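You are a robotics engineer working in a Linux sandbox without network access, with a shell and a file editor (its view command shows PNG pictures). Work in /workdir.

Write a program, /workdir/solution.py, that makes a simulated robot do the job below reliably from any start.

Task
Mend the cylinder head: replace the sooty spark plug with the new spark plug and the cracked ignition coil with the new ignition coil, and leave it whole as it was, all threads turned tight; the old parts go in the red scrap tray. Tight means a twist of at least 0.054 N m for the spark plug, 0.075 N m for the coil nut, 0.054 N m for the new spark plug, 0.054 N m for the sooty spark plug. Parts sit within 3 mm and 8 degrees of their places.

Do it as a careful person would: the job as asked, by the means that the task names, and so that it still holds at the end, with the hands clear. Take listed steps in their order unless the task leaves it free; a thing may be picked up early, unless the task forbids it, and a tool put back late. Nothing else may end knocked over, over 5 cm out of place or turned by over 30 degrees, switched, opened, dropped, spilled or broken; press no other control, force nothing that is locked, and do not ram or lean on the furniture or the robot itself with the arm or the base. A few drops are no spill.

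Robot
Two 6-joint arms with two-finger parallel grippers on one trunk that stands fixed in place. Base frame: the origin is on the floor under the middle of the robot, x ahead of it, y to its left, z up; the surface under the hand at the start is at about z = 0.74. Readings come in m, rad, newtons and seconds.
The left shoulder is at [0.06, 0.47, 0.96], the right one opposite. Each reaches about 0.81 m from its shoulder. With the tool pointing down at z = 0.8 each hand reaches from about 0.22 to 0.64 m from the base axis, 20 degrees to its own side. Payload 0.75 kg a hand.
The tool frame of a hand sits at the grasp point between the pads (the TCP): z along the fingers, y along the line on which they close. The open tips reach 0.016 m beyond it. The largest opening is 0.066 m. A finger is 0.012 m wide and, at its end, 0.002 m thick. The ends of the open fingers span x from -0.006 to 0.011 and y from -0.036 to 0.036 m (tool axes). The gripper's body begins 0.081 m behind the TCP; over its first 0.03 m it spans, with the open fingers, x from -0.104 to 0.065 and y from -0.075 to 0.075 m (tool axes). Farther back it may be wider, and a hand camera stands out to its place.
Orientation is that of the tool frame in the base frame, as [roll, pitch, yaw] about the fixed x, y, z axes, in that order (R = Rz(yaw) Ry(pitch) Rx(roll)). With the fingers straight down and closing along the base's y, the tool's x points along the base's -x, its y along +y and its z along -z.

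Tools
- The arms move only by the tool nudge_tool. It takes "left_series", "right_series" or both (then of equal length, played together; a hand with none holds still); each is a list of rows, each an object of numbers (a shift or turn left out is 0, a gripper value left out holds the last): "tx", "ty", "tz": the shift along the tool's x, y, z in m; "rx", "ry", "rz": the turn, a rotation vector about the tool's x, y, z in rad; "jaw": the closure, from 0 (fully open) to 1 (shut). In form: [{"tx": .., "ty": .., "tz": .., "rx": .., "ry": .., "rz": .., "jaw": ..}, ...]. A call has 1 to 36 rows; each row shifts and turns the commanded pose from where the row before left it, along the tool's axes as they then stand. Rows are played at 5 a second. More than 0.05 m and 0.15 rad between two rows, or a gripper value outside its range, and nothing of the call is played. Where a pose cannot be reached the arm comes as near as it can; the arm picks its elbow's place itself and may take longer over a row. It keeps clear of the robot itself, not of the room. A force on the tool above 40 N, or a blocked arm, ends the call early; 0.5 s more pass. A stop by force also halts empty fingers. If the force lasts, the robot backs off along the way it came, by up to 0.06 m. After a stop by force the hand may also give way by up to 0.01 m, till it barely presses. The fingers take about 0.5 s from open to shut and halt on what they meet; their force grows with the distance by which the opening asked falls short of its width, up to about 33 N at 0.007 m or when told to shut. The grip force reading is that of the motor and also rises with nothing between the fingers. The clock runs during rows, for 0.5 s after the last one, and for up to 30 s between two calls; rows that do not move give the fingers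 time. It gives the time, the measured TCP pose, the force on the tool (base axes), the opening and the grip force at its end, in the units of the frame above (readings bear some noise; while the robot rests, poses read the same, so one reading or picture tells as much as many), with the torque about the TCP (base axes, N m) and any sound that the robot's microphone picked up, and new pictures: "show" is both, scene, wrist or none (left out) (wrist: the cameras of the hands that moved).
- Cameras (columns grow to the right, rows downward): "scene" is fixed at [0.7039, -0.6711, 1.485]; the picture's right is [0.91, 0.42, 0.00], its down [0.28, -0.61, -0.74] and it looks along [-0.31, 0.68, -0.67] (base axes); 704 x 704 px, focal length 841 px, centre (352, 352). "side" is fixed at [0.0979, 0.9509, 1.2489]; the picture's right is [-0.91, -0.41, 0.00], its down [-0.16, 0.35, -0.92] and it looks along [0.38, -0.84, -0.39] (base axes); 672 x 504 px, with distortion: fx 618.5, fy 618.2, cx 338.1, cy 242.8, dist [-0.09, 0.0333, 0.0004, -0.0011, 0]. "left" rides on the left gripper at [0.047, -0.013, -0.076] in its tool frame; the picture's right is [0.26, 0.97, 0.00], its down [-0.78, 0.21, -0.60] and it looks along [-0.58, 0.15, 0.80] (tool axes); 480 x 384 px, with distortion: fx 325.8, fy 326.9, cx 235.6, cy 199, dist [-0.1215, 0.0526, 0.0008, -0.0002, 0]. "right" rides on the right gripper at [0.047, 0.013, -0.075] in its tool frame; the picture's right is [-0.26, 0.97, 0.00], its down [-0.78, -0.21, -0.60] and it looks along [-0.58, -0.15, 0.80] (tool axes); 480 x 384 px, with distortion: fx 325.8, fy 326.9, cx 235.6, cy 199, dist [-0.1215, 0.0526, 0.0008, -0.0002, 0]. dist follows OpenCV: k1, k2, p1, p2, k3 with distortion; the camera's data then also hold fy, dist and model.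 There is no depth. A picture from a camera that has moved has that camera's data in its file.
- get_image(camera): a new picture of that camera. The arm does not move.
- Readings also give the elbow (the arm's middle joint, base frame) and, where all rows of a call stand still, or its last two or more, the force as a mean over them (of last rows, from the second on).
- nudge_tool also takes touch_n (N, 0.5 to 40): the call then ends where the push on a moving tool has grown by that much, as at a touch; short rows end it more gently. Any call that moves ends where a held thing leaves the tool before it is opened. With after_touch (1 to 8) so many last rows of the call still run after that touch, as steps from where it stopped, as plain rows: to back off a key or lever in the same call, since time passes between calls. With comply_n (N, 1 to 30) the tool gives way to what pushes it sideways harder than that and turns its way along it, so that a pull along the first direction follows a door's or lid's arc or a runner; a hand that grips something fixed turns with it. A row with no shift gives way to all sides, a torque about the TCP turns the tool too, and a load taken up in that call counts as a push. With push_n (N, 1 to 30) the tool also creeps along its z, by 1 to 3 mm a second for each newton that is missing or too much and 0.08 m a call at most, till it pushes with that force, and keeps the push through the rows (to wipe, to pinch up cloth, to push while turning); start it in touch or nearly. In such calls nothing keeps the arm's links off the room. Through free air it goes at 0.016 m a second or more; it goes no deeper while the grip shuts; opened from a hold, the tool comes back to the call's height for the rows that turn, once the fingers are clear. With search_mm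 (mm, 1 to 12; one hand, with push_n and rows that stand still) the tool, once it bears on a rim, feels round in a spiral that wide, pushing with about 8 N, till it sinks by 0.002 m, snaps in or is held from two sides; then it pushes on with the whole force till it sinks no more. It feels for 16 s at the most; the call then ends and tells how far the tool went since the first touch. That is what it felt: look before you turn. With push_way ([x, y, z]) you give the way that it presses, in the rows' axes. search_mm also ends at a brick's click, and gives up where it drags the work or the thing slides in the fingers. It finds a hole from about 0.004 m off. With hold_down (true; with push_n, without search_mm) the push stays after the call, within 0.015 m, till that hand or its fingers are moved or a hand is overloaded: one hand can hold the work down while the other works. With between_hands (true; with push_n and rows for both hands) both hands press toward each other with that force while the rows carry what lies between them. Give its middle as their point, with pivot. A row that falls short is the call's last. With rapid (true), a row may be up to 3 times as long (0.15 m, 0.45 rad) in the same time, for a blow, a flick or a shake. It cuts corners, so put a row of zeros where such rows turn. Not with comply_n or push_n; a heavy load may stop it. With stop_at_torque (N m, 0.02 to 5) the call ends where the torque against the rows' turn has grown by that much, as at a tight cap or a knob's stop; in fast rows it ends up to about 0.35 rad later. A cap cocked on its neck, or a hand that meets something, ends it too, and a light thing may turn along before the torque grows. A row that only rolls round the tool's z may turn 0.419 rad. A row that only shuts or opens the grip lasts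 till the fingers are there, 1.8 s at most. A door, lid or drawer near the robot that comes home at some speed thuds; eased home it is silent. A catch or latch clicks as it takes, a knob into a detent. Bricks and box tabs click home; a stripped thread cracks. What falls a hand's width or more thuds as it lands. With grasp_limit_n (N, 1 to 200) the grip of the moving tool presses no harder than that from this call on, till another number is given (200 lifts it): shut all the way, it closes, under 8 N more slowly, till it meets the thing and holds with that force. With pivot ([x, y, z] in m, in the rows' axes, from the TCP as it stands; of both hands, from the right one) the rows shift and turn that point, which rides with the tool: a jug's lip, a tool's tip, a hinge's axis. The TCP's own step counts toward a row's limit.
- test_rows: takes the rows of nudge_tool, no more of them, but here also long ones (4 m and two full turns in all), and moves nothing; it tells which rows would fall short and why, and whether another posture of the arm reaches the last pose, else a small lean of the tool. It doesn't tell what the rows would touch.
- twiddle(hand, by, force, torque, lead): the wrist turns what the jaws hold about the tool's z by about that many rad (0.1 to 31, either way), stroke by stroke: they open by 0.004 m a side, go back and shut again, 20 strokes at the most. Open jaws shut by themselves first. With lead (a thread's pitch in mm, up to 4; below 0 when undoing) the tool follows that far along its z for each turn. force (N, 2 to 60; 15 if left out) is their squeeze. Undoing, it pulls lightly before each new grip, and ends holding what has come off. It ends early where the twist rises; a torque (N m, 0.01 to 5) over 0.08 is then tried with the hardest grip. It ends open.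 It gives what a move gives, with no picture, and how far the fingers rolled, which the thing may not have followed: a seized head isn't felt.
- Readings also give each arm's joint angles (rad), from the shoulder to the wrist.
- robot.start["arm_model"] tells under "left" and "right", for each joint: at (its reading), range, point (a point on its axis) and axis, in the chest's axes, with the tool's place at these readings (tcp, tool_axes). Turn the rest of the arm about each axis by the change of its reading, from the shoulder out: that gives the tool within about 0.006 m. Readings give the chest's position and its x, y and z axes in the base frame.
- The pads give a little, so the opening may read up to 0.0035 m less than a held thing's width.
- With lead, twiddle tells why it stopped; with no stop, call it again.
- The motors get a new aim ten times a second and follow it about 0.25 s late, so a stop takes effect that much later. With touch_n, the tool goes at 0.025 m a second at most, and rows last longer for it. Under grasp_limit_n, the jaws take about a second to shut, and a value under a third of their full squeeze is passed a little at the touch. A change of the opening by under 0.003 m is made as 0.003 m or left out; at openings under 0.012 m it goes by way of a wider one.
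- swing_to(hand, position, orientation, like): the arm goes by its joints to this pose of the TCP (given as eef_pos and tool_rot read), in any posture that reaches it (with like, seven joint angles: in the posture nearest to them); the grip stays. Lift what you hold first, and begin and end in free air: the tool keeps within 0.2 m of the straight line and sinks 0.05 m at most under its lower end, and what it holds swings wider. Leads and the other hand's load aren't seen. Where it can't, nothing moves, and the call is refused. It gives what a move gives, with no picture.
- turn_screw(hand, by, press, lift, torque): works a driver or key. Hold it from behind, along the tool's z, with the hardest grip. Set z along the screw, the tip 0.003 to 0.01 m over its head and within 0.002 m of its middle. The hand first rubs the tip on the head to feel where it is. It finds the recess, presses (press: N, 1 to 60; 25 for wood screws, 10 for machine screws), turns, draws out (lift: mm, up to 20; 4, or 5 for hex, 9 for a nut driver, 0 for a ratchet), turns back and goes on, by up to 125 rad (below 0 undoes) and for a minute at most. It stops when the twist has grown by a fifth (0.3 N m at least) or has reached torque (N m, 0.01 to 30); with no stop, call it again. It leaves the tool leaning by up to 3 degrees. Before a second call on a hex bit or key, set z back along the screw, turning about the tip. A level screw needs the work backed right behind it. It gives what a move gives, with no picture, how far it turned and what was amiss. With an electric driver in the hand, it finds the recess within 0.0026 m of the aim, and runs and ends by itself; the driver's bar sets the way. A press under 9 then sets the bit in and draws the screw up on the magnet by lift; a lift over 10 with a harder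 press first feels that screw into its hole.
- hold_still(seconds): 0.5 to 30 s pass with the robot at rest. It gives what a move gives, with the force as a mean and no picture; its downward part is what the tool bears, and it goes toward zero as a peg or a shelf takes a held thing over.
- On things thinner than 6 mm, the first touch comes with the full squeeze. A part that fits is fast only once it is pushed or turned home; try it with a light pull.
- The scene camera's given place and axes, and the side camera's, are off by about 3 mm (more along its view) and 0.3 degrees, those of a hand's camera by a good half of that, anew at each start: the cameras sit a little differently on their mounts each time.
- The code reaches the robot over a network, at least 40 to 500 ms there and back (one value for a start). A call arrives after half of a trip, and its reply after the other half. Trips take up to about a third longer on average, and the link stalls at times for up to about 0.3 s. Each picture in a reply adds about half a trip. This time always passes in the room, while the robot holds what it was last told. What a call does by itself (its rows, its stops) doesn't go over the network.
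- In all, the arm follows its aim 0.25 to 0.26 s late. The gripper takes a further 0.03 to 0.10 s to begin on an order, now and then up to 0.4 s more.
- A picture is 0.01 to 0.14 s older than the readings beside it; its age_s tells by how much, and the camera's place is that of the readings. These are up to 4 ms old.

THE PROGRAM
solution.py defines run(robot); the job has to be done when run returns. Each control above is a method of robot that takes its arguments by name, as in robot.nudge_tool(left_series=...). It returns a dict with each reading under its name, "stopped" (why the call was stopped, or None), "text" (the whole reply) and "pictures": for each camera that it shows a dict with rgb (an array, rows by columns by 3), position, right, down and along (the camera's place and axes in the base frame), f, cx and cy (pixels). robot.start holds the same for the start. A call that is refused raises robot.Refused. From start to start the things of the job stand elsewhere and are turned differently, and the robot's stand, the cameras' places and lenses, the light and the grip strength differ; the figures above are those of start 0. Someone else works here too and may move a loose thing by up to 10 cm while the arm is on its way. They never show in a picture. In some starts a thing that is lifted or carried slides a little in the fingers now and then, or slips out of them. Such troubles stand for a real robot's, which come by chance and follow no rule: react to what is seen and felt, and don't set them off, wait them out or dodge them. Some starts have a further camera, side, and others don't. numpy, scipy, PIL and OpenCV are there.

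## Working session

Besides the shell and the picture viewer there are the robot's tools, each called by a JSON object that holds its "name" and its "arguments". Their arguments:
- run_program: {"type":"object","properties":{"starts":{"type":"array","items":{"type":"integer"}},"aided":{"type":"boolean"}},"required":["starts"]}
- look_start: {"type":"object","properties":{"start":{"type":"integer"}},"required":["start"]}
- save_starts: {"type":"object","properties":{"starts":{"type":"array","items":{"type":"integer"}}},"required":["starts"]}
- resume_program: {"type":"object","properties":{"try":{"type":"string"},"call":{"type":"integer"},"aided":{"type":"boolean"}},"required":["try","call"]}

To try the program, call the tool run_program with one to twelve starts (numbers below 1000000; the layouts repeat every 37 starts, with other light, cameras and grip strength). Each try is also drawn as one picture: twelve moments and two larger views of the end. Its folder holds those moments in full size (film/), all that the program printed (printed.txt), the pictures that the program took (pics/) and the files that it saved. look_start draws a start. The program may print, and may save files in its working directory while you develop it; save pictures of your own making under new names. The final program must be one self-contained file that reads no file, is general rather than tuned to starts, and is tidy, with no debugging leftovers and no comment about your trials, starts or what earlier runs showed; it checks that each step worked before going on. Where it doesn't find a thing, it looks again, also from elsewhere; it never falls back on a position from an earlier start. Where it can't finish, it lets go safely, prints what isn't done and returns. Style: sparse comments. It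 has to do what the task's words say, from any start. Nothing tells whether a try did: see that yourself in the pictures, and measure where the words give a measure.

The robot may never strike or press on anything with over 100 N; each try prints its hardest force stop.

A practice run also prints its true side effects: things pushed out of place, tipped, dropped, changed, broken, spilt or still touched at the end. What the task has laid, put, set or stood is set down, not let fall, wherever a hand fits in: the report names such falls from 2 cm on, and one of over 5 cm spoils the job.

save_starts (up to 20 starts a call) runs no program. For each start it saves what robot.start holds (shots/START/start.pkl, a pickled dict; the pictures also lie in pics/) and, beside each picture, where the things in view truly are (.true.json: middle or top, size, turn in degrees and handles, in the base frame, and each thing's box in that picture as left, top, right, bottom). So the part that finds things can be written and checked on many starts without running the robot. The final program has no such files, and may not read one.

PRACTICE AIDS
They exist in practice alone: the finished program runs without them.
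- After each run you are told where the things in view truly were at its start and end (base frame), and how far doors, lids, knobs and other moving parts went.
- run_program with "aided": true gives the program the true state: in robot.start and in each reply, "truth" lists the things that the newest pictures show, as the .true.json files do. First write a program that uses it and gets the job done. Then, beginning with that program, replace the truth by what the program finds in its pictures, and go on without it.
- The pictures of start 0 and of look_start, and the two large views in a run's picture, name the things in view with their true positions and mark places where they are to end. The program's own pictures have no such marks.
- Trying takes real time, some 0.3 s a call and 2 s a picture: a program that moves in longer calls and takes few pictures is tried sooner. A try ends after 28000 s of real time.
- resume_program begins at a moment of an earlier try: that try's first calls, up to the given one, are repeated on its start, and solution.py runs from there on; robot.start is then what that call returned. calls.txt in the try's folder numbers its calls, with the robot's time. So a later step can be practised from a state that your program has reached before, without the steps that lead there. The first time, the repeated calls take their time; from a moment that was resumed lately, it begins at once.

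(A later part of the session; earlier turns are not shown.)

```bash
cd /workdir; cat src/a_vision.py; cat dev/harness.py dev/x.py dev/xr.py
```

```text
import collections
import copy
import functools
import itertools

import cv2
import numpy as np
from scipy.linalg import block_diag
from scipy.spatial import ConvexHull
from scipy.spatial.transform import Rotation

MM = 1e-3
DEG = np.pi / 180
X, Y, Z = np.eye(3)
BENCH = (150, 152, 155)


def frame(at=(0, 0, 0), turn=(0, 0, 0)):
    T = np.eye(4)
    T[:3, :3] = Rotation.from_rotvec(turn).as_matrix() if np.ndim(turn) == 1 else turn
    T[:3, 3] = at
    return T


def inv(T):
    return frame(-T[:3, :3].T @ T[:3, 3], T[:3, :3].T)


def apply(T, points):
    return np.asarray(points) @ T[:3, :3].T + T[:3, 3]


def rotvec(T):
    return Rotation.from_matrix(T[:3, :3]).as_rotvec()


def twist(T):
    return np.r_[T[:3, 3], rotvec(T)]


def length(v):
    return np.linalg.norm(v, axis=-1)


def unit(v):
    return v / (length(v)[..., None] + 1e-12)


class Shape:
    """A rigid thing made of convex solids, each given as (points in mm, colour, weight of its edges)."""

    def __init__(self, solids):
        self.points = np.vstack([s[0] for s in solids]) * MM
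        self.colour = np.array([s[1] for s in solids], float)
        self.weight = np.array([s[2] for s in solids], float)
        self.planes, centres, radii, ends, faces, owner = [], [], [], [], [], []
        first = 0
        for index, solid in enumerate(solids):
            points = np.asarray(solid[0]) * MM
            hull = ConvexHull(points)
            eq = hull.equations
            self.planes.append(np.unique(eq.round(6), axis=0))
            centres.append((points.min(0) + points.max(0)) / 2)
            radii.append(length(points - centres[-1]).max())
            for k in range(3):
                other = hull.neighbors[:, k]
                keep = (other > np.arange(len(eq))) & ((eq[:, :3] * eq[other, :3]).sum(1) < 0.99999)
                ends.append(np.delete(hull.simplices, k, 1)[keep] + first)
                faces.append(np.stack([eq[keep], eq[other[keep]]], 1))
                owner.append(np.full(keep.sum(), index))
            first += len(points)
        self.centres, self.radii = np.array(centres), np.array(radii)
        self.middle = (self.points.min(0) + self.points.max(0)) / 2
        self.ends, self.faces, self.owner = np.vstack(ends), np.vstack(faces), np.concatenate(owner)

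    def cast(self, eye, rays):
        """Distance, solid and face normal where each ray first meets the shape."""
        depth = np.full(len(rays), np.inf)
        solid = np.full(len(rays), -1)
        normal = np.zeros((len(rays), 3))
        offset = self.centres - eye
        near = (offset ** 2).sum(1) - (rays @ offset.T) ** 2 < self.radii ** 2
        for index in np.flatnonzero(near.any(0)):
            rows = np.flatnonzero(near[:, index])
            planes = self.planes[index]
            slope = rays[rows] @ planes[:, :3].T
            t = -(planes[:, :3] @ eye + planes[:, 3]) / np.where(np.abs(slope) < 1e-12, 1e-12, slope)
            entries = np.where(slope <= -1e-12, t, -np.inf)
            enter, leave = entries.max(1), np.where(slope > -1e-12, t, np.inf).min(1)
            hit = (enter < leave) & (enter > 0) & (enter < depth[rows])
            depth[rows[hit]], solid[rows[hit]] = enter[hit], index
            normal[rows[hit]] = planes[entries[hit].argmax(1), :3]
        return depth, solid, normal

    def distance(self, points):
        """About how far points lie from the shape, below zero inside it."""
        return np.min([(points @ planes[:, :3].T + planes[:, 3]).max(1) for planes in self.planes], axis=0)


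class View:
    """A picture with its lens, the camera's pose, and the known things as (shape, pose)."""

    def __init__(self, picture, pose, things):
        self.rgb, self.pose, self.eye, self.things = picture["rgb"], pose, pose[:3, 3], things
        self.smooth = cv2.GaussianBlur(self.rgb.astype(np.float32), (0, 0), 0.7)
        self.focal = np.array([picture["f"], picture.get("fy", picture["f"])], float)
        self.centre = np.array([picture["cx"], picture["cy"]], float)
        self.dist = np.array(picture.get("dist", np.zeros(5)), float)
        self.size = np.array(self.rgb.shape[1::-1])
        self.mix, self.gradient = np.eye(3), None

    def white(self):
        rgb = self.smooth.reshape(-1, 3)
        grey = rgb[(np.ptp(rgb, axis=1) < 0.3 * rgb.max(1)) & (rgb.mean(1) > np.percentile(rgb.mean(1), 50))]
        return np.median(grey, axis=0) if len(grey) else np.full(3, 128, np.float32)

    def hues(self):
        """Hue in degrees, saturation and brightness against the bench, with the colour cast taken out."""
        hsv = cv2.cvtColor(self.smooth / self.white(), cv2.COLOR_RGB2HSV)
        return (hsv[..., 0] + 180) % 360 - 180, hsv[..., 1], hsv[..., 2]

    def coarse(self, place, size):
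        """A copy in which a thing of this size spans few pixels, and colour counts more than shadow."""
        view, white = copy.copy(self), self.white()
        scale = min(95 * length(place - self.eye) / (size * self.focal[0]), 1)
        view.size = (scale * self.size).round().astype(int)
        scale = view.size / self.size
        view.focal, view.centre = scale * self.focal, scale * (self.centre + 0.5) - 0.5
        view.mix, view.gradient = 2.5 * np.eye(3) - 0.5, None
        small = cv2.resize(self.rgb * (white.mean() / white), tuple(view.size), interpolation=cv2.INTER_AREA)
        view.smooth = cv2.GaussianBlur(small @ view.mix, (0, 0), 0.7).astype(np.float32)
        return view

    def distort(self, xy):
        k1, k2, p1, p2, k3 = self.dist
        x, y = xy[..., 0], xy[..., 1]
        r = x * x + y * y
        gain = 1 + r * (k1 + r * (k2 + r * k3))
        return np.stack([x * gain + 2 * p1 * x * y + p2 * (r + 2 * x * x),
                         y * gain + p1 * (r + 2 * y * y) + 2 * p2 * x * y], -1)

    def pixel(self, points):
        points = (points - self.eye) @ self.pose[:3, :3]
        xy = np.clip(points[..., :2] / np.maximum(points[..., 2:], 1e-3), -3, 3)
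        return self.distort(xy) * self.focal + self.centre

    def ray(self, pixels):
        goal = (np.asarray(pixels) - self.centre) / self.focal
        xy = goal
        for _ in range(6):
            xy = xy + goal - self.distort(xy)
        return unit(np.concatenate([xy, np.ones_like(xy[..., :1])], -1)) @ self.pose[:3, :3].T

    def on_plane(self, pixels, height):
        rays = self.ray(pixels)
        return self.eye + rays * ((height - self.eye[2]) / np.minimum(rays[..., 2], -0.05))[..., None]

    def shows(self, points, margin=3):
        pixels = self.pixel(points)
        return ((points - self.eye) @ self.pose[:3, 2] > 0.02) & ((pixels >= margin) & (pixels <= self.size - 1 - margin)).all(-1)

    def sample(self, pixels):
        grid = pixels.astype(np.float32)
        return cv2.remap(self.smooth, grid[..., 0], grid[..., 1], cv2.INTER_LINEAR, borderMode=cv2.BORDER_REPLICATE)

    def render(self, things, pixels):
        """Distance, thing, solid and rough colour that the models give at these pixels."""
        rays = self.ray(pixels)
        depth = np.full(len(rays), np.inf)
        thing, solid = np.full((2, len(rays)), -1)
        colour = np.tile(np.array(BENCH, float), (len(rays), 1))
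        for index, (shape, pose) in enumerate(things):
            d, s, normal = shape.cast(apply(inv(pose), self.eye), rays @ pose[:3, :3])
            hit = d < depth
            depth[hit], thing[hit], solid[hit] = d[hit], index, s[hit]
            light = 0.65 + 0.35 * np.clip(normal[hit] @ pose[2, :3], -0.3, 1)
            colour[hit] = shape.colour[s[hit]] * light[:, None]
        return depth, thing, solid, colour @ self.mix


class Outline:
    """Points on the edges of a shape that should show in a view, with the change of colour across each."""

    def __init__(self, view, shape, pose, spacing=3.0):
        self.view, self.shape = view, shape
        eye = apply(inv(pose), view.eye)
        front = shape.faces[..., :3] @ eye + shape.faces[..., 3] > 0
        sharp = (shape.faces[:, 0, :3] * shape.faces[:, 1, :3]).sum(1) < 0.4
        edge = np.flatnonzero(((front[:, 0] != front[:, 1]) | (front.all(1) & sharp)) & (shape.weight[shape.owner] > 0))
        a, b = shape.points[shape.ends[edge]].transpose(1, 0, 2)
        span = np.r_[0, np.cumsum(length(unit(a - eye) - unit(b - eye)) * view.focal[0] + 1e-9)]
        marks = np.arange(spacing / 2, span[-1], spacing)
        k = np.searchsorted(span, marks) - 1
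        self.edge, self.tangent = edge[k], unit(b - a)[k]
        self.point = a[k] + ((marks - span[k]) / (span[k + 1] - span[k]))[:, None] * (b - a)[k]
        self.keep(view.shows(apply(pose, self.point)))
        pixel, normal = self.project(pose)
        sides = [view.render([(shape, pose), *view.things], pixel + side * normal) for side in (-1.5, 1.5)]
        owner = shape.owner[self.edge]
        distance = length(self.point - eye)
        own = [(s[1] == 0) & (s[2] == owner) for s in sides]
        clear = [o | (s[0] > distance - 0.004) for o, s in zip(own, sides)]
        self.change = (sides[1][3] - sides[0][3]) / (sides[1][3] + sides[0][3] + 40).mean(1)[:, None]
        seen = (own[0] | own[1]) & clear[0] & clear[1] & (length(self.change) > 0.1)
        for side in (-5, 5):
            seen &= view.render(view.things, pixel + side * normal)[0] > distance - 0.01
        self.change = self.change[seen]
        self.keep(seen)
        self.weight = shape.weight[shape.owner[self.edge]]

    def keep(self, mask):
        self.edge, self.point, self.tangent = self.edge[mask], self.point[mask], self.tangent[mask]

    def project(self, pose):
        pixel = self.view.pixel(apply(pose, self.point))
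        along = unit(self.view.pixel(apply(pose, self.point + 1e-4 * self.tangent)) - pixel)
        return pixel, along[:, ::-1] * [1, -1]

    def response(self, pixel, normal, offsets):
        """How well the picture shows the expected edge at each offset along the normal, from -1 to 1."""
        at = pixel[:, None] + offsets[None, :, None] * normal[:, None]
        along = 0.8 * normal[:, None, ::-1] * [1, -1]
        low, high = (self.view.sample(at + s * normal[:, None] + along) + self.view.sample(at + s * normal[:, None] - along)
                     for s in (-0.75, 0.75))
        step = ((high - low) * unit(self.change)[:, None]).sum(2)
        level = (high + low).mean((1, 2)) + 80
        return step / level[:, None] / np.sqrt(length(self.change))[:, None]

    def match(self, pose, reach):
        """Offsets to the nearest clear edge, how clear it is, and the offsets' derivatives by a twist of the pose."""
        pixel, normal = self.project(pose)
        offsets = np.arange(-reach - 0.5, reach + 0.75, 0.5)
        r = self.response(pixel, normal, offsets)
        peak = (r[:, 1:-1] >= r[:, :-2]) & (r[:, 1:-1] > r[:, 2:])
        liking = np.where(peak, np.tanh(r[:, 1:-1] / 0.2) / (1 + (offsets[1:-1] / (0.7 * reach)) ** 2), 0)
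        rows, k = np.arange(len(r)), liking.argmax(1) + 1
        before, top, after = r[rows, k - 1], r[rows, k], r[rows, k + 1]
        offset = offsets[k] + 0.25 * np.clip((before - after) / np.minimum(before - 2 * top + after, -1e-9), -1, 1)
        strength = np.clip((top - 0.02) / 0.08, 0, 1) * (liking.max(1) > 0)
        moves = np.concatenate([np.broadcast_to(np.eye(3), (len(r), 3, 3)), np.cross(np.eye(3), self.point[:, None])], 1)
        shifted = self.view.pixel(apply(pose, self.point[:, None] + 1e-6 * moves))
        slope = ((shifted - pixel[:, None]) * normal[:, None]).sum(2) / 1e-6
        return offset, strength, slope

    def scores(self, pose, reach):
        """How well the outline meets the picture's edges for each shift in steps of two pixels."""
        view = self.view
        if view.gradient is None:
            soft = cv2.GaussianBlur(view.smooth, (0, 0), 1.0)
            both = np.stack([cv2.Sobel(soft, cv2.CV_32F, *d) for d in ((1, 0), (0, 1))], -1)
            view.gradient = both.reshape(*soft.shape[:2], 6) / (0.6 * soft.mean(2) + 24)[..., None]
            view.gradient = np.pad(view.gradient, ((64, 64), (64, 64), (0, 0)))
        pixel, normal = self.project(pose)
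        wanted = (unit(self.change)[:, :, None] * normal[:, None]).reshape(-1, 6).astype(np.float32)
        span = 2 * reach + 1
        return sum(weight * np.tanh(view.gradient[y:y + span:2, x:x + span:2] @ want)
                   for (x, y), want, weight in zip(pixel.round().astype(int) + 64 - reach, wanted, self.weight / self.weight.sum()))

    def best_shift(self, pose, reach):
        """The pose, swung about the camera to where the outline meets the picture's edges best, and its score."""
        scores, middle, eye = self.scores(pose, reach), self.project(pose)[0].mean(0), self.view.eye
        shift = np.array(np.unravel_index(scores.argmax(), scores.shape)[::-1]) * 2 - reach
        return frame(eye, np.cross(*self.view.ray(np.array([middle, middle + shift])))) @ frame(-eye) @ pose, scores.max()


class Fit:
    """The pose of a shape in some views, from a prior pose and the covariance of a twist about it.
    Its quality is the share of the edges that were found; with bold, they count by their contrast."""

    def __init__(self, views, shape, prior, cov, search=0, reach=5, start=None, bold=False):
        pose = prior if start is None else start
        self.pose, self.cov, self.quality, self.count = pose, cov, 0.0, 0
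        info = np.linalg.inv(cov)
        if search:
            outline = Outline(views[0], shape, pose)
            pose = outline.best_shift(pose, search)[0] if len(outline.point) >= 12 else pose
        for turn, width in enumerate(np.geomspace(reach, 1.5, 9).round(1).clip(1.5).tolist() + [1.5] * 3):
            if turn in (0, 3, 7):
                self.outlines = [Outline(view, shape, pose) for view in views]
                if min(len(outline.point) for outline in self.outlines) < 12:
                    return
            matches = [(*outline.match(pose, round(2 * width) / 2), outline.weight, length(outline.change)) for outline in self.outlines]
            offset, strength, slope, trust, contrast = map(np.concatenate, zip(*matches))
            weight = strength * trust / (1 + (offset / (0.35 * width)) ** 2) / (0.5 * width) ** 2
            hessian = slope.T @ (slope * weight[:, None]) + info
            step = np.linalg.solve(hessian, slope.T @ (weight * offset) - info @ twist(inv(prior) @ pose))
            pose = pose @ frame(step[:3], step[3:])
        self.pose, self.cov, self.count = pose, np.linalg.inv(hessian), len(offset)
        self.quality = np.average((strength > 0.3) & (np.abs(offset) < 0.9), weights=trust * (contrast if bold else 1))


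def likeness(view, shape, pose):
    """From 0 to 1, how far the colours of a picture differ from those of the known things in the way that a shape would make them."""
    corners = view.pixel(apply(pose, shape.points))
    grid = np.stack(np.meshgrid(*[np.arange(low - 8, high + 8, 2) for low, high in zip(corners.min(0), corners.max(0))]), -1)
    seen, pixels = view.sample(grid).reshape(-1, 3), grid.reshape(-1, 2)
    depth, _, _, without = view.render(view.things, pixels)
    front, _, _, colour = view.render([(shape, pose)], pixels)
    own = front < depth
    if not own.any():
        return 0.0
    seen = seen * np.median(without[~own].mean(1) / seen[~own].mean(1).clip(5))
    change = (colour - without)[own]
    share = ((seen - without)[own] * change).sum(1) / (length(change) ** 2 + 1)
    return np.average(np.clip(share / 0.6, 0, 1), weights=length(change) + 1)


def spread(shift, turn):
    """Covariance of a twist from its deviations in mm and degrees."""
    return np.diag(np.r_[np.broadcast_to(shift, 3) * MM, np.broadcast_to(turn, 3) * DEG] ** 2)


def hinged(pose, pivot, cov):
    """Covariance of a pose's twist from that of a pivot which carries it."""
    T = inv(pose) @ pivot
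    lever = np.block([[T[:3, :3], np.cross(T[:3, 3], T[:3, :3].T).T], [np.zeros((3, 3)), T[:3, :3]]])
    return lever @ cov @ lever.T


def blobs(mask, least):
    """Pixel lists of a mask's patches, the largest first."""
    count, labels, stats, _ = cv2.connectedComponentsWithStats(mask.astype(np.uint8))
    order = 1 + np.argsort(-stats[1:, cv2.CC_STAT_AREA])
    return [np.argwhere(labels == k)[:, ::-1].astype(float) for k in order if stats[k, cv2.CC_STAT_AREA] >= least]

import pickle as _pk, os as _os, time as _tm, traceback as _tb, sys as _sys
np.set_printoptions(precision=1, suppress=True, linewidth=200)
_LOG=[]; _N=[0]; _F=open('trace.txt','a'); _PIC=[]; _O=[None]; _LAST={}; _Q=[0]
def T(*a): print(*a,file=_F,flush=True)
def mm(T_): return np.r_[T_[:3,3]/MM]
def _tl(T_): return np.array([T_[0,2],T_[1,2],T_[2,2]])/DEG
def _truth(r):
    out=[]
    if _O[0] is None: return out
    for t in r.get('truth',[]):
        if 'centre' not in t or t['name'] in('spark plug','ignition coil'): continue
        c=(np.array(t['centre'])-_O[0])/MM
        if t['name']=='coil nut' and abs(c[2]-146)<2 and min(abs(c[1]-60),abs(c[1]-142))<2: continue
        k=''.join(w[0] for w in t['name'].split()).upper();v=f"{c[0]:.0f},{c[1]:.0f},{c[2]:.0f} y{t['yaw']:.0f} t{t['tilt']}"
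        if _LAST.get(k)!=v: out.append(f'{k}<{v}>')
        _LAST[k]=v
    return out
class Spy:
    def __init__(s,robot): s._r=robot; s.start=robot.start; s.Refused=robot.Refused
    def __getattr__(s,n):
        def f(**k):
            _N[0]+=1
            r=getattr(s._r,n)(**k); _LOG.append((_N[0],n,k,r))
            extra=[l[:90] for l in r['text'].split('\n') if l and not l.startswith(('time_s','left_','right_','chest','right joints','left joints','stops so','head pan','taken','picture'))]
            sd='left' if 'left_series' in k or 'left' in k.values() else 'right'
            fr=_sys._getframe();who=[]
            while fr:
                if isinstance(fr.f_locals.get('self'),Job): who.append(fr.f_code.co_name)
                fr=fr.f_back
            kk=' '.join(f'{len(b)}r' if 'series' in a else f'{a[:5]}={b}' for a,b in k.items() if b is not False and a not in('show','hand','camera'))
            if 'time_s' in r: T(f"#{_N[0]} {r['time_s']:.0f}s {sd[0].upper()} {who[0] if who else ''} {n[:2] if n!='nudge_tool' else ''} {kk} g{r[sd+'_finger_gap']*1e3:.1f} F{np.round(r.get(sd+'_mean force',r[sd+'_wrist_force'])).astype(int)} T{r[sd+'_ft_torque'][2]}"+(f" z{r[sd+'_eef_pos'][2]*1e3-740:.1f} r{r[sd+'_joint angles'][6]:.2f}" if any('rz' in w and len(w)==1 for w in k.get(sd+'_series',[])) else ''),*extra,*_truth(r))
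            else: T(f'#{_N[0]} pic',*_truth(r))
            return r
        return f
def _overlay(o,pose,name=''):
    view=o.view;k=2*view.rgb.shape[1]/view.size[0];key=view.rgb[::40,::40].tobytes()
    if _PIC and _PIC[0]==key and not name: im=_PIC[1]
    else: im=(255*(cv2.resize(view.rgb[...,::-1],None,fx=2,fy=2,interpolation=cv2.INTER_CUBIC)/255.)**0.7).astype(np.uint8)
    off,st,_=o.match(pose,1.5)
    for u,a,s in zip(o.project(pose)[0],off,st):
        cv2.circle(im,tuple(np.round(((u+0.5)*k-0.5)*16).astype(int)),14,(0,255,0) if s>0.3 and abs(a)<0.9 else (0,0,255),-1,cv2.LINE_AA,4)
    _PIC[:]=[key,im];_os.makedirs('ov',exist_ok=True);cv2.imwrite(f'ov/{_N[0]:03d}{name}.jpg',im)
_fi=Fit.__init__
def _fit(s,views,shape,prior,cov,*a,**k):
    _fi(s,views,shape,prior,cov,*a,**k)
    if s.count and not _Q[0]:
        if s.quality>0.3 or not k.get('search'): _overlay(s.outlines[0],s.pose)
        T(f'    fit{len(shape.planes)} n{s.count} q{s.quality:.2f} d',twist(inv(prior)@s.pose)/([MM]*3+[DEG]*3))
Fit.__init__=_fit
_mv=Arm.move
def _move(s,*g,**k):
    ok=_mv(s,*g,**k);T('    at',mm(s.pose),'miss',mm(s.pose)-mm(g[-1]),f'{length(rotvec(s.pose@inv(g[-1])))/DEG:.1f}');return ok
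Arm.move=_move
_sh=Arm.see_held
def _held(s,*a):
    b=s.held.pose;_sh(s,*a);T('    in hand',mm(s.held.pose),_tl(s.held.pose)[:2],'by',twist(inv(b)@s.held.pose)/([MM]*3+[DEG]*3),'seen' if s.held.pose is not b else 'UNSEEN')
Arm.see_held=_held
_lo=Arm.lower
def _lower(s,*a,**k):
    v=_lo(s,*a,**k);T('    lowered',None if v is None else round(v/MM,1));return v
Arm.lower=_lower
_tr=Arm.trim
def _trim(s,g,**k):
    n=_N[0];_tr(s,g,**k);h=frame(k.get('ahead',0)*Z);T('    trim',_N[0]-n,'miss',mm(s.pose@h)-mm(g@h),f'{length(rotvec(s.pose@inv(g)))/DEG:.1f}','band',s.band[:,0]*1e3,s.band[:,1])
Arm.trim=_trim
_fp=Arm.footprint
def _foot(s,*a):
    p,sh=_fp(s,*a);T('    footprint',mm(p),f'{heading(p)/DEG:.0f} {sh:.2f}');return p,sh
Arm.footprint=_foot
class _P(_pk.Pickler):
    def persistent_id(s,o): return 'robot' if isinstance(o,Spy) else o.__name__ if isinstance(o,type) and globals().get(o.__name__) is o and o.__name__ in('Job','Arm','Part','Shape','Thread','Kind','Grasp') else 'NUT' if o is NUT else 'PLUG' if o is PLUG else 'COIL' if o is COIL else None
def checkpoint(job,name):
    _P(open(f'ck_{name}.pkl','wb')).dump((_N[0],_O[0],job));T('CHECKPOINT',name,_N[0])
def begin(robot,ck=None):
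    robot=Spy(robot)
    if ck is None:
        h=[t for t in robot.start.get('truth',[]) if t['name']=='cylinder head']
        _O[0]=np.array(h[0]['centre'])-[.022,.082,.074] if h else None
        T(*_truth(robot.start));_pk.dump(robot.start,open('start.pkl','wb'))
        return Job(robot)
    class U(_pk.Unpickler):
        def persistent_load(s,i): return robot if i=='robot' else globals()[i]
    _N[0],_O[0],job=U(open('/workdir/runs/'+ck,'rb')).load()
    return job
def end():
    if _sys.exc_info()[0]: T(_tb.format_exc())
    _pk.dump(_LOG,open('log.pkl','wb'))
_ho=Survey.height_of
def _height(s,part,*a):
    _Q[0]+=1;v=_ho(s,part,*a);_Q[0]-=1;T('    height_of',part.name,None if v is None else round(v/MM,1));return v
Survey.height_of=_height
_ff=Search.fit_from
def _fit_from(s,views,part,*a,**k):
    _Q[0]+=1;v=_ff(s,views,part,*a,**k);_Q[0]-=1
    if v and v[0].count:
        for i,o in enumerate(v[0].outlines): _overlay(o,v[0].pose,'ab'[i] if len(views)>1 else '')
    T(f'    fit_from{len(views)}',part.name[:9],*[f"[{apply(f.pose,part.shape.middle)/MM} t{tilt(f.pose)/DEG:.0f} q{f.quality:.2f} n{f.count}]" for f in v[:len(views)]]);return v
Search.fit_from=_fit_from
_ac=Search.accept
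def _accept(s,part,pose,*a):
    _ac(s,part,pose,*a);T('    accept',part.name,part.place,part.middle/MM,f't{tilt(part.pose)/DEG:.0f} h{heading(part.pose)/DEG:.0f}')
Search.accept=_accept
_pl=Handling.plan
def _plan(s,arm,part):
    t=_tm.process_time();g=_pl(s,arm,part);T('    plan',arm.side,part.name,f'{_tm.process_time()-t:.1f}s',None if g is None else (mm(g.pose),_tl(part.pose@g.pose),g.width));return g
Handling.plan=_plan
_print=print
def print(*a,**k):
    _print(*a,**k)
    if not k: _print('PRINT',*a,'@',_N[0],file=_F,flush=True);_print(_tb.format_exc(limit=-3) if _sys.exc_info()[0] else '',file=_F,end='')
def run(robot):
    job=begin(robot)
    steps = [(job.remove, part) for part in (job.nut, job.old_coil, job.old_plug)]
    steps += [(job.install, part) for part in (job.new_plug, job.new_coil, job.nut)]
    try:
        try:
            for look in (job.find_head, job.survey_head, job.find_block, job.ready_left, job.find_tray):
                look()
            for name,step in zip('abcdef',steps):
                checkpoint(job,name);job.insist(*step)
            checkpoint(job,'g');print('Done')
        except Trouble as trouble:
            print('Stopped',trouble)
        job.leave()
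    finally: end()
DROP={}
_send=Arm.send
def _dsend(s,rows,aim,**o):
    part=s.held
    if part and DROP.get(part.name) is not None:
        for k,row in enumerate(rows[:30]):
            DROP[part.name]-=length(np.array([row.get(t,0) for t in('tx','ty','tz')]))
            if DROP[part.name]<0:
                DROP[part.name]=None;rows=[dict(r) for r in rows[:k+2]];rows[k].update(s.opening(s.gap+0.012))
                aim=s.aim;P=s.forward(aim)[0]
                for r in rows: P=P@frame([r.get(t,0) for t in('tx','ty','tz')],[r.get(t,0) for t in('rx','ry','rz')]);aim=s.inverse(P,aim)
                rows+=[{},{},s.opening(0)];T('DROPPING',part.name,mm(s.pose_at(aim,s.errors)@part.pose));break
    return _send(s,rows,aim,**o)
Arm.send=_dsend
def true_of(reply,part):
    for t in reply.get('truth',[]):
        if t['name']==part.name and 'centre' in t:
            c=np.array(t['centre'])-_O[0]
            if not(part.name=='coil nut' and abs(c[2]-.146)<.002 and min(abs(c[1]-.06),abs(c[1]-.142))<.002): return c,t
    return None,None
def run(robot):
    job=begin(robot);rb=job.right.robot
    rng=np.random.default_rng(int(rb.start['pictures']['scene']['rgb'].sum()))
    steps=[(job.remove,p) for p in(job.nut,job.old_coil,job.old_plug)]+[(job.install,p) for p in(job.new_plug,job.new_coil,job.nut)]
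    try:
        for look in (job.find_head, job.survey_head, job.find_block, job.ready_left, job.find_tray): look()
        for name,(step,part) in zip('abcdef',steps):
            DROP[part.name]=None if name in 'af' and rng.random()<.5 else rng.uniform(.04,.2)+.03*part.scrap
            checkpoint(job,name);T('STEP',name,DROP[part.name])
            try: job.insist(step,part)
            except Trouble as e:
                print('FAILED',name,e)
                if job.right.held or job.left.held or part.place=='head' and name<'d': break
        else: print('Done')
        job.leave()
    finally: end()
```

```bash
cd /workdir; cat dev/dry.py dev/dr.sh dev/rec.sh dev/t11.py dev/tq.py; python3 dev/tq.py 17 p | cut -c1-260 | head -40
```

```text
"""kinematic dry run of solution.py with a dummy robot (catches typos)"""
import sys,os,pickle,numpy as np
D='/tmp/dry/'+sys.argv[1];os.makedirs(D,exist_ok=True);os.chdir(D);open('trace.txt','w')
G={'__name__':'sol'};exec(compile(open('/workdir/solution.py').read(),'solution.py','exec'),G);globals().update({k:v for k,v in G.items() if k[0]!='_' and k!='print'})
import json,glob
n=int(sys.argv[1]);start=pickle.load(open(f'/workdir/shots/{n}/start.pkl','rb'))
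start['truth']=json.load(open(glob.glob(f'/workdir/shots/{n}/pics/*scene*.true.json')[0]))['things']
O=np.array([t for t in start['truth'] if t['name']=='cylinder head'][0]['centre'])-[.022,.082,.074]
B=[t for f in glob.glob(f'/workdir/shots/{n}/pics/*.true.json') for t in json.load(open(f))['things'] if t['name']=='spares block'];B=B[0] if B else dict(centre=O+[0,-.2,0],yaw=-90);BP=frame((*(B['centre']-O)[:2],0),(B['yaw']+90)*DEG*Z)
class R:
    class Refused(Exception): pass
    def __init__(s):
        s.start=start;s.r=dict(start,text='',stopped=None);s.k={h:Arm(s,h) for h in('left','right')};s.q={h:a.q for h,a in s.k.items()}
    def get_image(s,camera): return dict(pictures=start['pictures'],text='')
    def nudge_tool(s,rapid=False,**k):
        r=dict(s.r);r['right_mean force']=r['left_mean force']=[0,0,0]
        for h,a in s.k.items():
            rows=k.get(h+'_series')
            if rows is None: continue
            assert 1<=len(rows)<=36,len(rows)
            P=a.forward(s.q[h])[0]
            for w in rows:
                t=np.array([w.get(x,0) for x in('tx','ty','tz','rx','ry','rz')]);m=3 if rapid else 1
                assert length(t[:3])<=.05*m and (length(t[3:])<=.15*m or not t[:5].any() and abs(t[5])<=.419),t
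                P=P@frame(t[:3],t[3:]);q=a.inverse(P,s.q[h]);assert q is not None,'reach';s.q[h]=q;r['time_s']+=.2
                if 'jaw' in w: r[h+'_finger_gap']=max(.066*(1-w['jaw']),getattr(s,'w',.013))
            r['time_s']+=.8;r[h+'_eef_pos']=P[:3,3];r[h+'_tool_rot']=Rotation.from_matrix(P[:3,:3]).as_euler('xyz');r[h+'_joint angles']=np.insert(s.q[h],2,0)
        s.r=r;return r
rb=R()
Arm.play=lambda s,q:np.full(6,1e-6)
def fit(s,view,shape,prior,cov,*a,**k): s.pose,s.cov,s.quality,s.count,s.outlines=prior,cov,.9,999,[]
G['likeness']=lambda *a:1
Fit.__init__=fit
def fh(s): s.left.go(downward((0.3,0.46,1.08),-0.3),pace=0.04,swing=True);s.right.go(downward((0.36,-0.42,1.05)),swing=True);s.right.go(downward((0.34,-0.14,1.05)));s.right.base=frame(-O)
Job.find_head=fh
Arm.footprint=lambda s,m,d,half,h,known=None:(known if known is not None else BP if half[1]<.08 else frame((-.043,.362,0)),.9)
Arm.grips=lambda s,w:True
Job.misgrip=lambda s,p:0
lo=Arm.lower;Arm.lower=lambda s,g,**k:(s.go(g),0)[1]
def press(s,f): s.reply=dict(s.reply,text='snap');return True
Arm.press=press
lf=Job.lifts
def lifts(s):
    if sys._getframe(1).f_code.co_name=='start_thread': return False
    return lf(s)
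Job.lifts=lifts
Arm.torque=lambda s:.2
Survey.height_of=lambda s,*a:0
if len(sys.argv)>2: exec(open(sys.argv[2]).read())
run(rb);print('time',rb.r['time_s'])
#!/bin/sh
cd /workdir; export OMP_NUM_THREADS=1 OPENBLAS_NUM_THREADS=1
printf '%s\n' "$@" | xargs -P2 -I{} sh -c 'echo "== {} $(python3 dev/dry.py {} $X 2>/tmp/dry_err{} | cut -c1-90 | uniq -c | head -5 | tr "\n" ";") $(tail -1 /tmp/dry_err{})"'
#!/bin/sh
cd /workdir; export OMP_NUM_THREADS=1 OPENBLAS_NUM_THREADS=1
printf '%s\n' "$@" | xargs -P2 -I{} sh -c 'python3 dev/dry.py {} /workdir/dev/dry_rec.py 2>/tmp/dry_err{} | grep -v ^time; tail -3 /tmp/dry_err{}'
exec(open('/workdir/dev/rp.py').read())
def setup(c):
    job=Job(Fake(0));job.block,job.tray,job.base=c['block'],c['tray'],c['base']
    for p,(a,b,h) in zip(job.parts,c['parts']): p.place,p.pose,p.home=a,b,h
    part=[p for p in job.parts if p.name==c['name']][0]
    things=[(Shape(finger_solids(.066)),None)]
    full=[View(pic,pose,[(things[0][0],fp),*job.scene(part)]) for pic,pose,fp in c['views']]
    return job,part,full
if __name__=='__main__':
  c=pickle.load(open('/workdir/dev/cap_020_502d.pkl','rb'))[-1]
  job,part,full=setup(c);views=[v.coarse(c['place'],part.size) for v in full];ims=[]
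  for vs,name in((views,'coarse'),(full,'full')):
    for h in (0,.003,.006,.009):
        pose=raised(part.seat,h)
        f=Fit(vs,part.shape,pose,hinged(pose,frame(apply(pose,part.shape.middle)),spread(2,3)),bold=True)
        g=Fit(vs,part.shape,pose,spread((0.4, 0.4, 2), (1, 1, 6)))
        print(name,h,round(f.quality,2),f.count,[round(likeness(v,part.shape,f.pose),2) for v in vs],f.pose[:3,3]/MM,round(g.quality,2),g.pose[:3,3]/MM)
        if h==0 and name=='full': ims=[draw(v,[(o,f.pose)])[20:420,240:740] for v,o in zip(full,f.outlines)]
  cv2.imwrite('/workdir/dev/m.png',np.hstack(ims))
import re,glob,sys
for f in sorted(glob.glob('/workdir/runs/0*/trace.txt')):
    r=f.split('/')[-2]
    if int(r[:3])<int(sys.argv[1]): continue
    seq=[];out=[]
    for l in open(f):
        m=re.match(r'#(\d+) \d+s R (\w+) .*? g([\d.]+) F\[(.*?)\] T(\S+)',l)
        if not m: continue
        if m[2]=='feel_seat': seq.append((float(m[3]),float(m[5])))
        elif m[2]=='wind_back' and seq: seq.append(None)
        elif m[2] not in('wind_back','strokes') and seq:
            g=[s for s in seq if s][0][0]
            if (g<11)==(sys.argv[2]=='p'):
                k=[i for i,s in enumerate(seq) if s and s[1]>.045];k=k[0]-1 if k else 0
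                t=' '.join('|' if s is None else f'{s[1]*100:.0f}'+(f'({s[0]})' if abs(s[0]-g)>.4 else '') for s in seq[max(k,0):][:26]);print(r[:3],r[-3:],g,re.sub(r'(\| )+','| ',t))
            seq=[]
019 401 9.0 7 1 7 4 9 19 8 17 10
019 402 9.1 2 8 13 9(8.7) 8 14(8.7)
019 403 9.1 2 8 12 9 13 5
019 405 8.8 4 8 13 9 12 6
019 407 8.9 1 9 14 11 10 6
020 400 8.9 -2 9 12 13 9 10
020 404 9.0 1 10 11 12 13 11
020 406 8.9 2 5 8 12 12 13
020 500 9.0 5 1 7 8 6 15 5
020 501 9.0 4 6 4 11 6 13 9 13
020 502 9.0 2 13 3 8(8.5) 10(8.0) 9(7.1) -3(0.0) 2(0.0) | 2(0.0) -3(0.0) 0(0.0) 5(0.0) | |
```

```bash
cd /workdir; python3 dev/tq.py 19 n | cut -c1-260 | head -40; grep -n "feel_seat\|wind_back" runs/020_start502/trace.txt | tail -40 | cut -c1-200; ls runs | tail -30; ls runs/020_start502
```

```text
019 401 12.1 2 14 10 11 23
019 402 12.2 5 1 3 15 16 18
019 403 12.0 0 6 9 10 11 11 12 15
019 405 12.0 -2 6 10 11 10 9 15 17
019 407 11.9 5 6 -1 4 14 14 13
020 400 12.2 0 8 5 10 13 16
020 401 12.1 3 5 7 9 9 13 13 16
020 402 12.2 3 6 -2 8 15 12 17
020 404 12.0 2 6 11 12 18
020 406 12.1 2 14 16 16
020 500 12.0 0 7 2 6 7 11 12 14 15
020 501 12.2 4 12 12 16
020 502 12.0 1 7 4 13 13 14
1113:#364 1150s R wind_back  4r g17.9 F[-2  0 -1] T-0.23 stopped in row 4 (right hand): the arm was blocked (hand on something outside); the comman NSP<0,0,94 y-40 t0>
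1115:#365 1152s R feel_seat  7r g0.0 F[ 0 -1  0] T0.01 z131.9 r0.27
1116:#366 1154s R feel_seat  6r g0.0 F[-1  0  0] T0.0 z132.1 r1.14
1117:#367 1156s R feel_seat  6r g0.0 F[-2 -2 -1] T0.0 z132.2 r2.02
1118:#368 1157s R feel_seat  6r g0.0 F[-1  2  0] T0.04 z132.0 r2.88
1119:#369 1161s R wind_back  15r g16.1 F[ 1  0 -1] T-0.02 z133.9 r-0.81 stopped in row 13 (right hand): the arm was blocked (hand on something outside); the comma NSP<0,0,94 y34 t0>
1121:#370 1162s R wind_back  4r rapid=True g16.1 F[ 2  0 -1] T0.0
1122:#371 1164s R wind_back  4r g16.1 F[2 0 0] T-0.02
1123:#372 1165s R wind_back  4r g16.1 F[2 0 1] T0.04
1124:#373 1166s R wind_back  4r g16.1 F[ 1 -1  0] T-0.02
1125:#374 1168s R wind_back  4r g16.1 F[2 1 0] T0.02
1126:#375 1169s R wind_back  4r g16.1 F[ 1  1 -1] T-0.01
1128:#376 1171s R feel_seat  7r g9.0 F[3 1 1] T0.01 z129.7 r-0.70 NSP<0,0,94 y-17 t0>
1129:#377 1173s R feel_seat  6r g8.7 F[-1  0  0] T0.03 z129.8 r0.17 NSP<0,0,94 y-46 t0>
1130:#378 1175s R feel_seat  6r g0.0 F[-2 -2  0] T-0.02 z129.6 r1.04 stopped in row 6 (right hand): the held thing left the tool; the commanded pose is now the
1131:#379 1177s R feel_seat  6r g0.0 F[1 3 1] T0.07 z129.4 r1.91
1132:#380 1179s R feel_seat  6r g0.0 F[ 0  0 -1] T0.02 z129.6 r2.79
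2808:#750 3768s R wind_back  4r g19.1 F[-1  1 -1] T-0.01 z167.9 r-0.33
2812:#752 3779s R wind_back  4r g19.1 F[ 0  0 -1] T-0.01 z167.6 r-0.34 CN<-31,-22,152 y-115 t0>
2816:#754 3789s R wind_back  4r g19.1 F[0 0 0] T0.02 z167.7 r-0.34 CN<-31,-22,151 y5 t0>
2818:#755 3791s R wind_back  4r g19.1 F[-1  0  0] T0.02
2819:#756 3792s R wind_back  4r g19.1 F[ 1  0 -1] T0.0
2820:#757 3794s R wind_back  4r g19.1 F[-1  0  0] T0.02
2823:#759 3804s R wind_back  4r g19.1 F[-1 -1 -1] T0.01 z165.6 r-0.33
2825:#760 3806s R wind_back  4r g19.1 F[1 1 1] T-0.02
2828:#762 3816s R wind_back  4r g19.1 F[0 0 0] T0.0 z166.0 r-0.33 CN<-31,-22,150 y-115 t0>
2832:#764 3827s R wind_back  4r g19.1 F[1 1 0] T0.0 z166.1 r-0.33 CN<-31,-22,149 y5 t0>
2834:#765 3829s R wind_back  4r g19.1 F[ 0  0 -1] T0.0
2837:#767 3839s R wind_back  4r g19.1 F[-1 -2  0] T0.02 z164.0 r-0.33
2839:#768 3841s R wind_back  4r g19.1 F[ 0 -2 -1] T0.0
2842:#770 3851s R wind_back  4r g19.1 F[-2  0 -1] T-0.01 z163.2 r-0.34 CN<-31,-22,147 y-114 t0>
2846:#772 3859s R wind_back  4r g19.1 F[0 0 0] T-0.03 z163.1 r-0.34
2848:#773 3861s R wind_back  4r g19.1 F[-1 -2 -1] T-0.01
2850:#774 3863s R feel_seat  4r g12.0 F[-1  0  0] T0.01 z161.9 r-0.10 CN<-31,-22,146 y52 t0>
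2851:#775 3864s R feel_seat  3r g12.0 F[-1  0 -1] T0.01 z161.9 r0.17 CN<-31,-22,146 y36 t0>
2852:#776 3865s R feel_seat  3r g12.0 F[0 0 0] T0.07 z161.9 r0.44 CN<-31,-22,146 y21 t0>
2853:#777 3866s R feel_seat  2r g12.0 F[-1 -1 -1] T0.04 z161.8 r0.51 CN<-31,-22,146 y17 t0>
2854:#778 3867s R feel_seat  3r g12.0 F[ 0  0 -1] T0.13 z161.8 r0.70 CN<-31,-22,146 y7 t0>
2855:#779 3868s R feel_seat  2r g12.0 F[-1 -1  0] T0.13 z161.8 r0.77 CN<-31,-22,146 y3 t0>
2856:#780 3869s R feel_seat  2r g12.0 F[-1 -2  0] T0.14 z161.8 r0.83 CN<-31,-22,146 y0 t0>
017_start211
018_start300
018_start301
018_start302
018_start303
018_start304
018_start305
018_start306
018_start307
018_start308
018_start309
018_start310
018_start311
019_start400
019_start401
019_start402
019_start403
019_start404
019_start405
019_start406
019_start407
020_start400
020_start401
020_start402
020_start404
020_start406
020_start500
020_start501
020_start502
021_start502
calls.txt
ck_a.pkl
ck_b.pkl
ck_c.pkl
ck_d.pkl
ck_e.pkl
ck_f.pkl
film
film.png
log.pkl
ov
pics
printed.txt
solution.py
start.pkl
trace.txt
```

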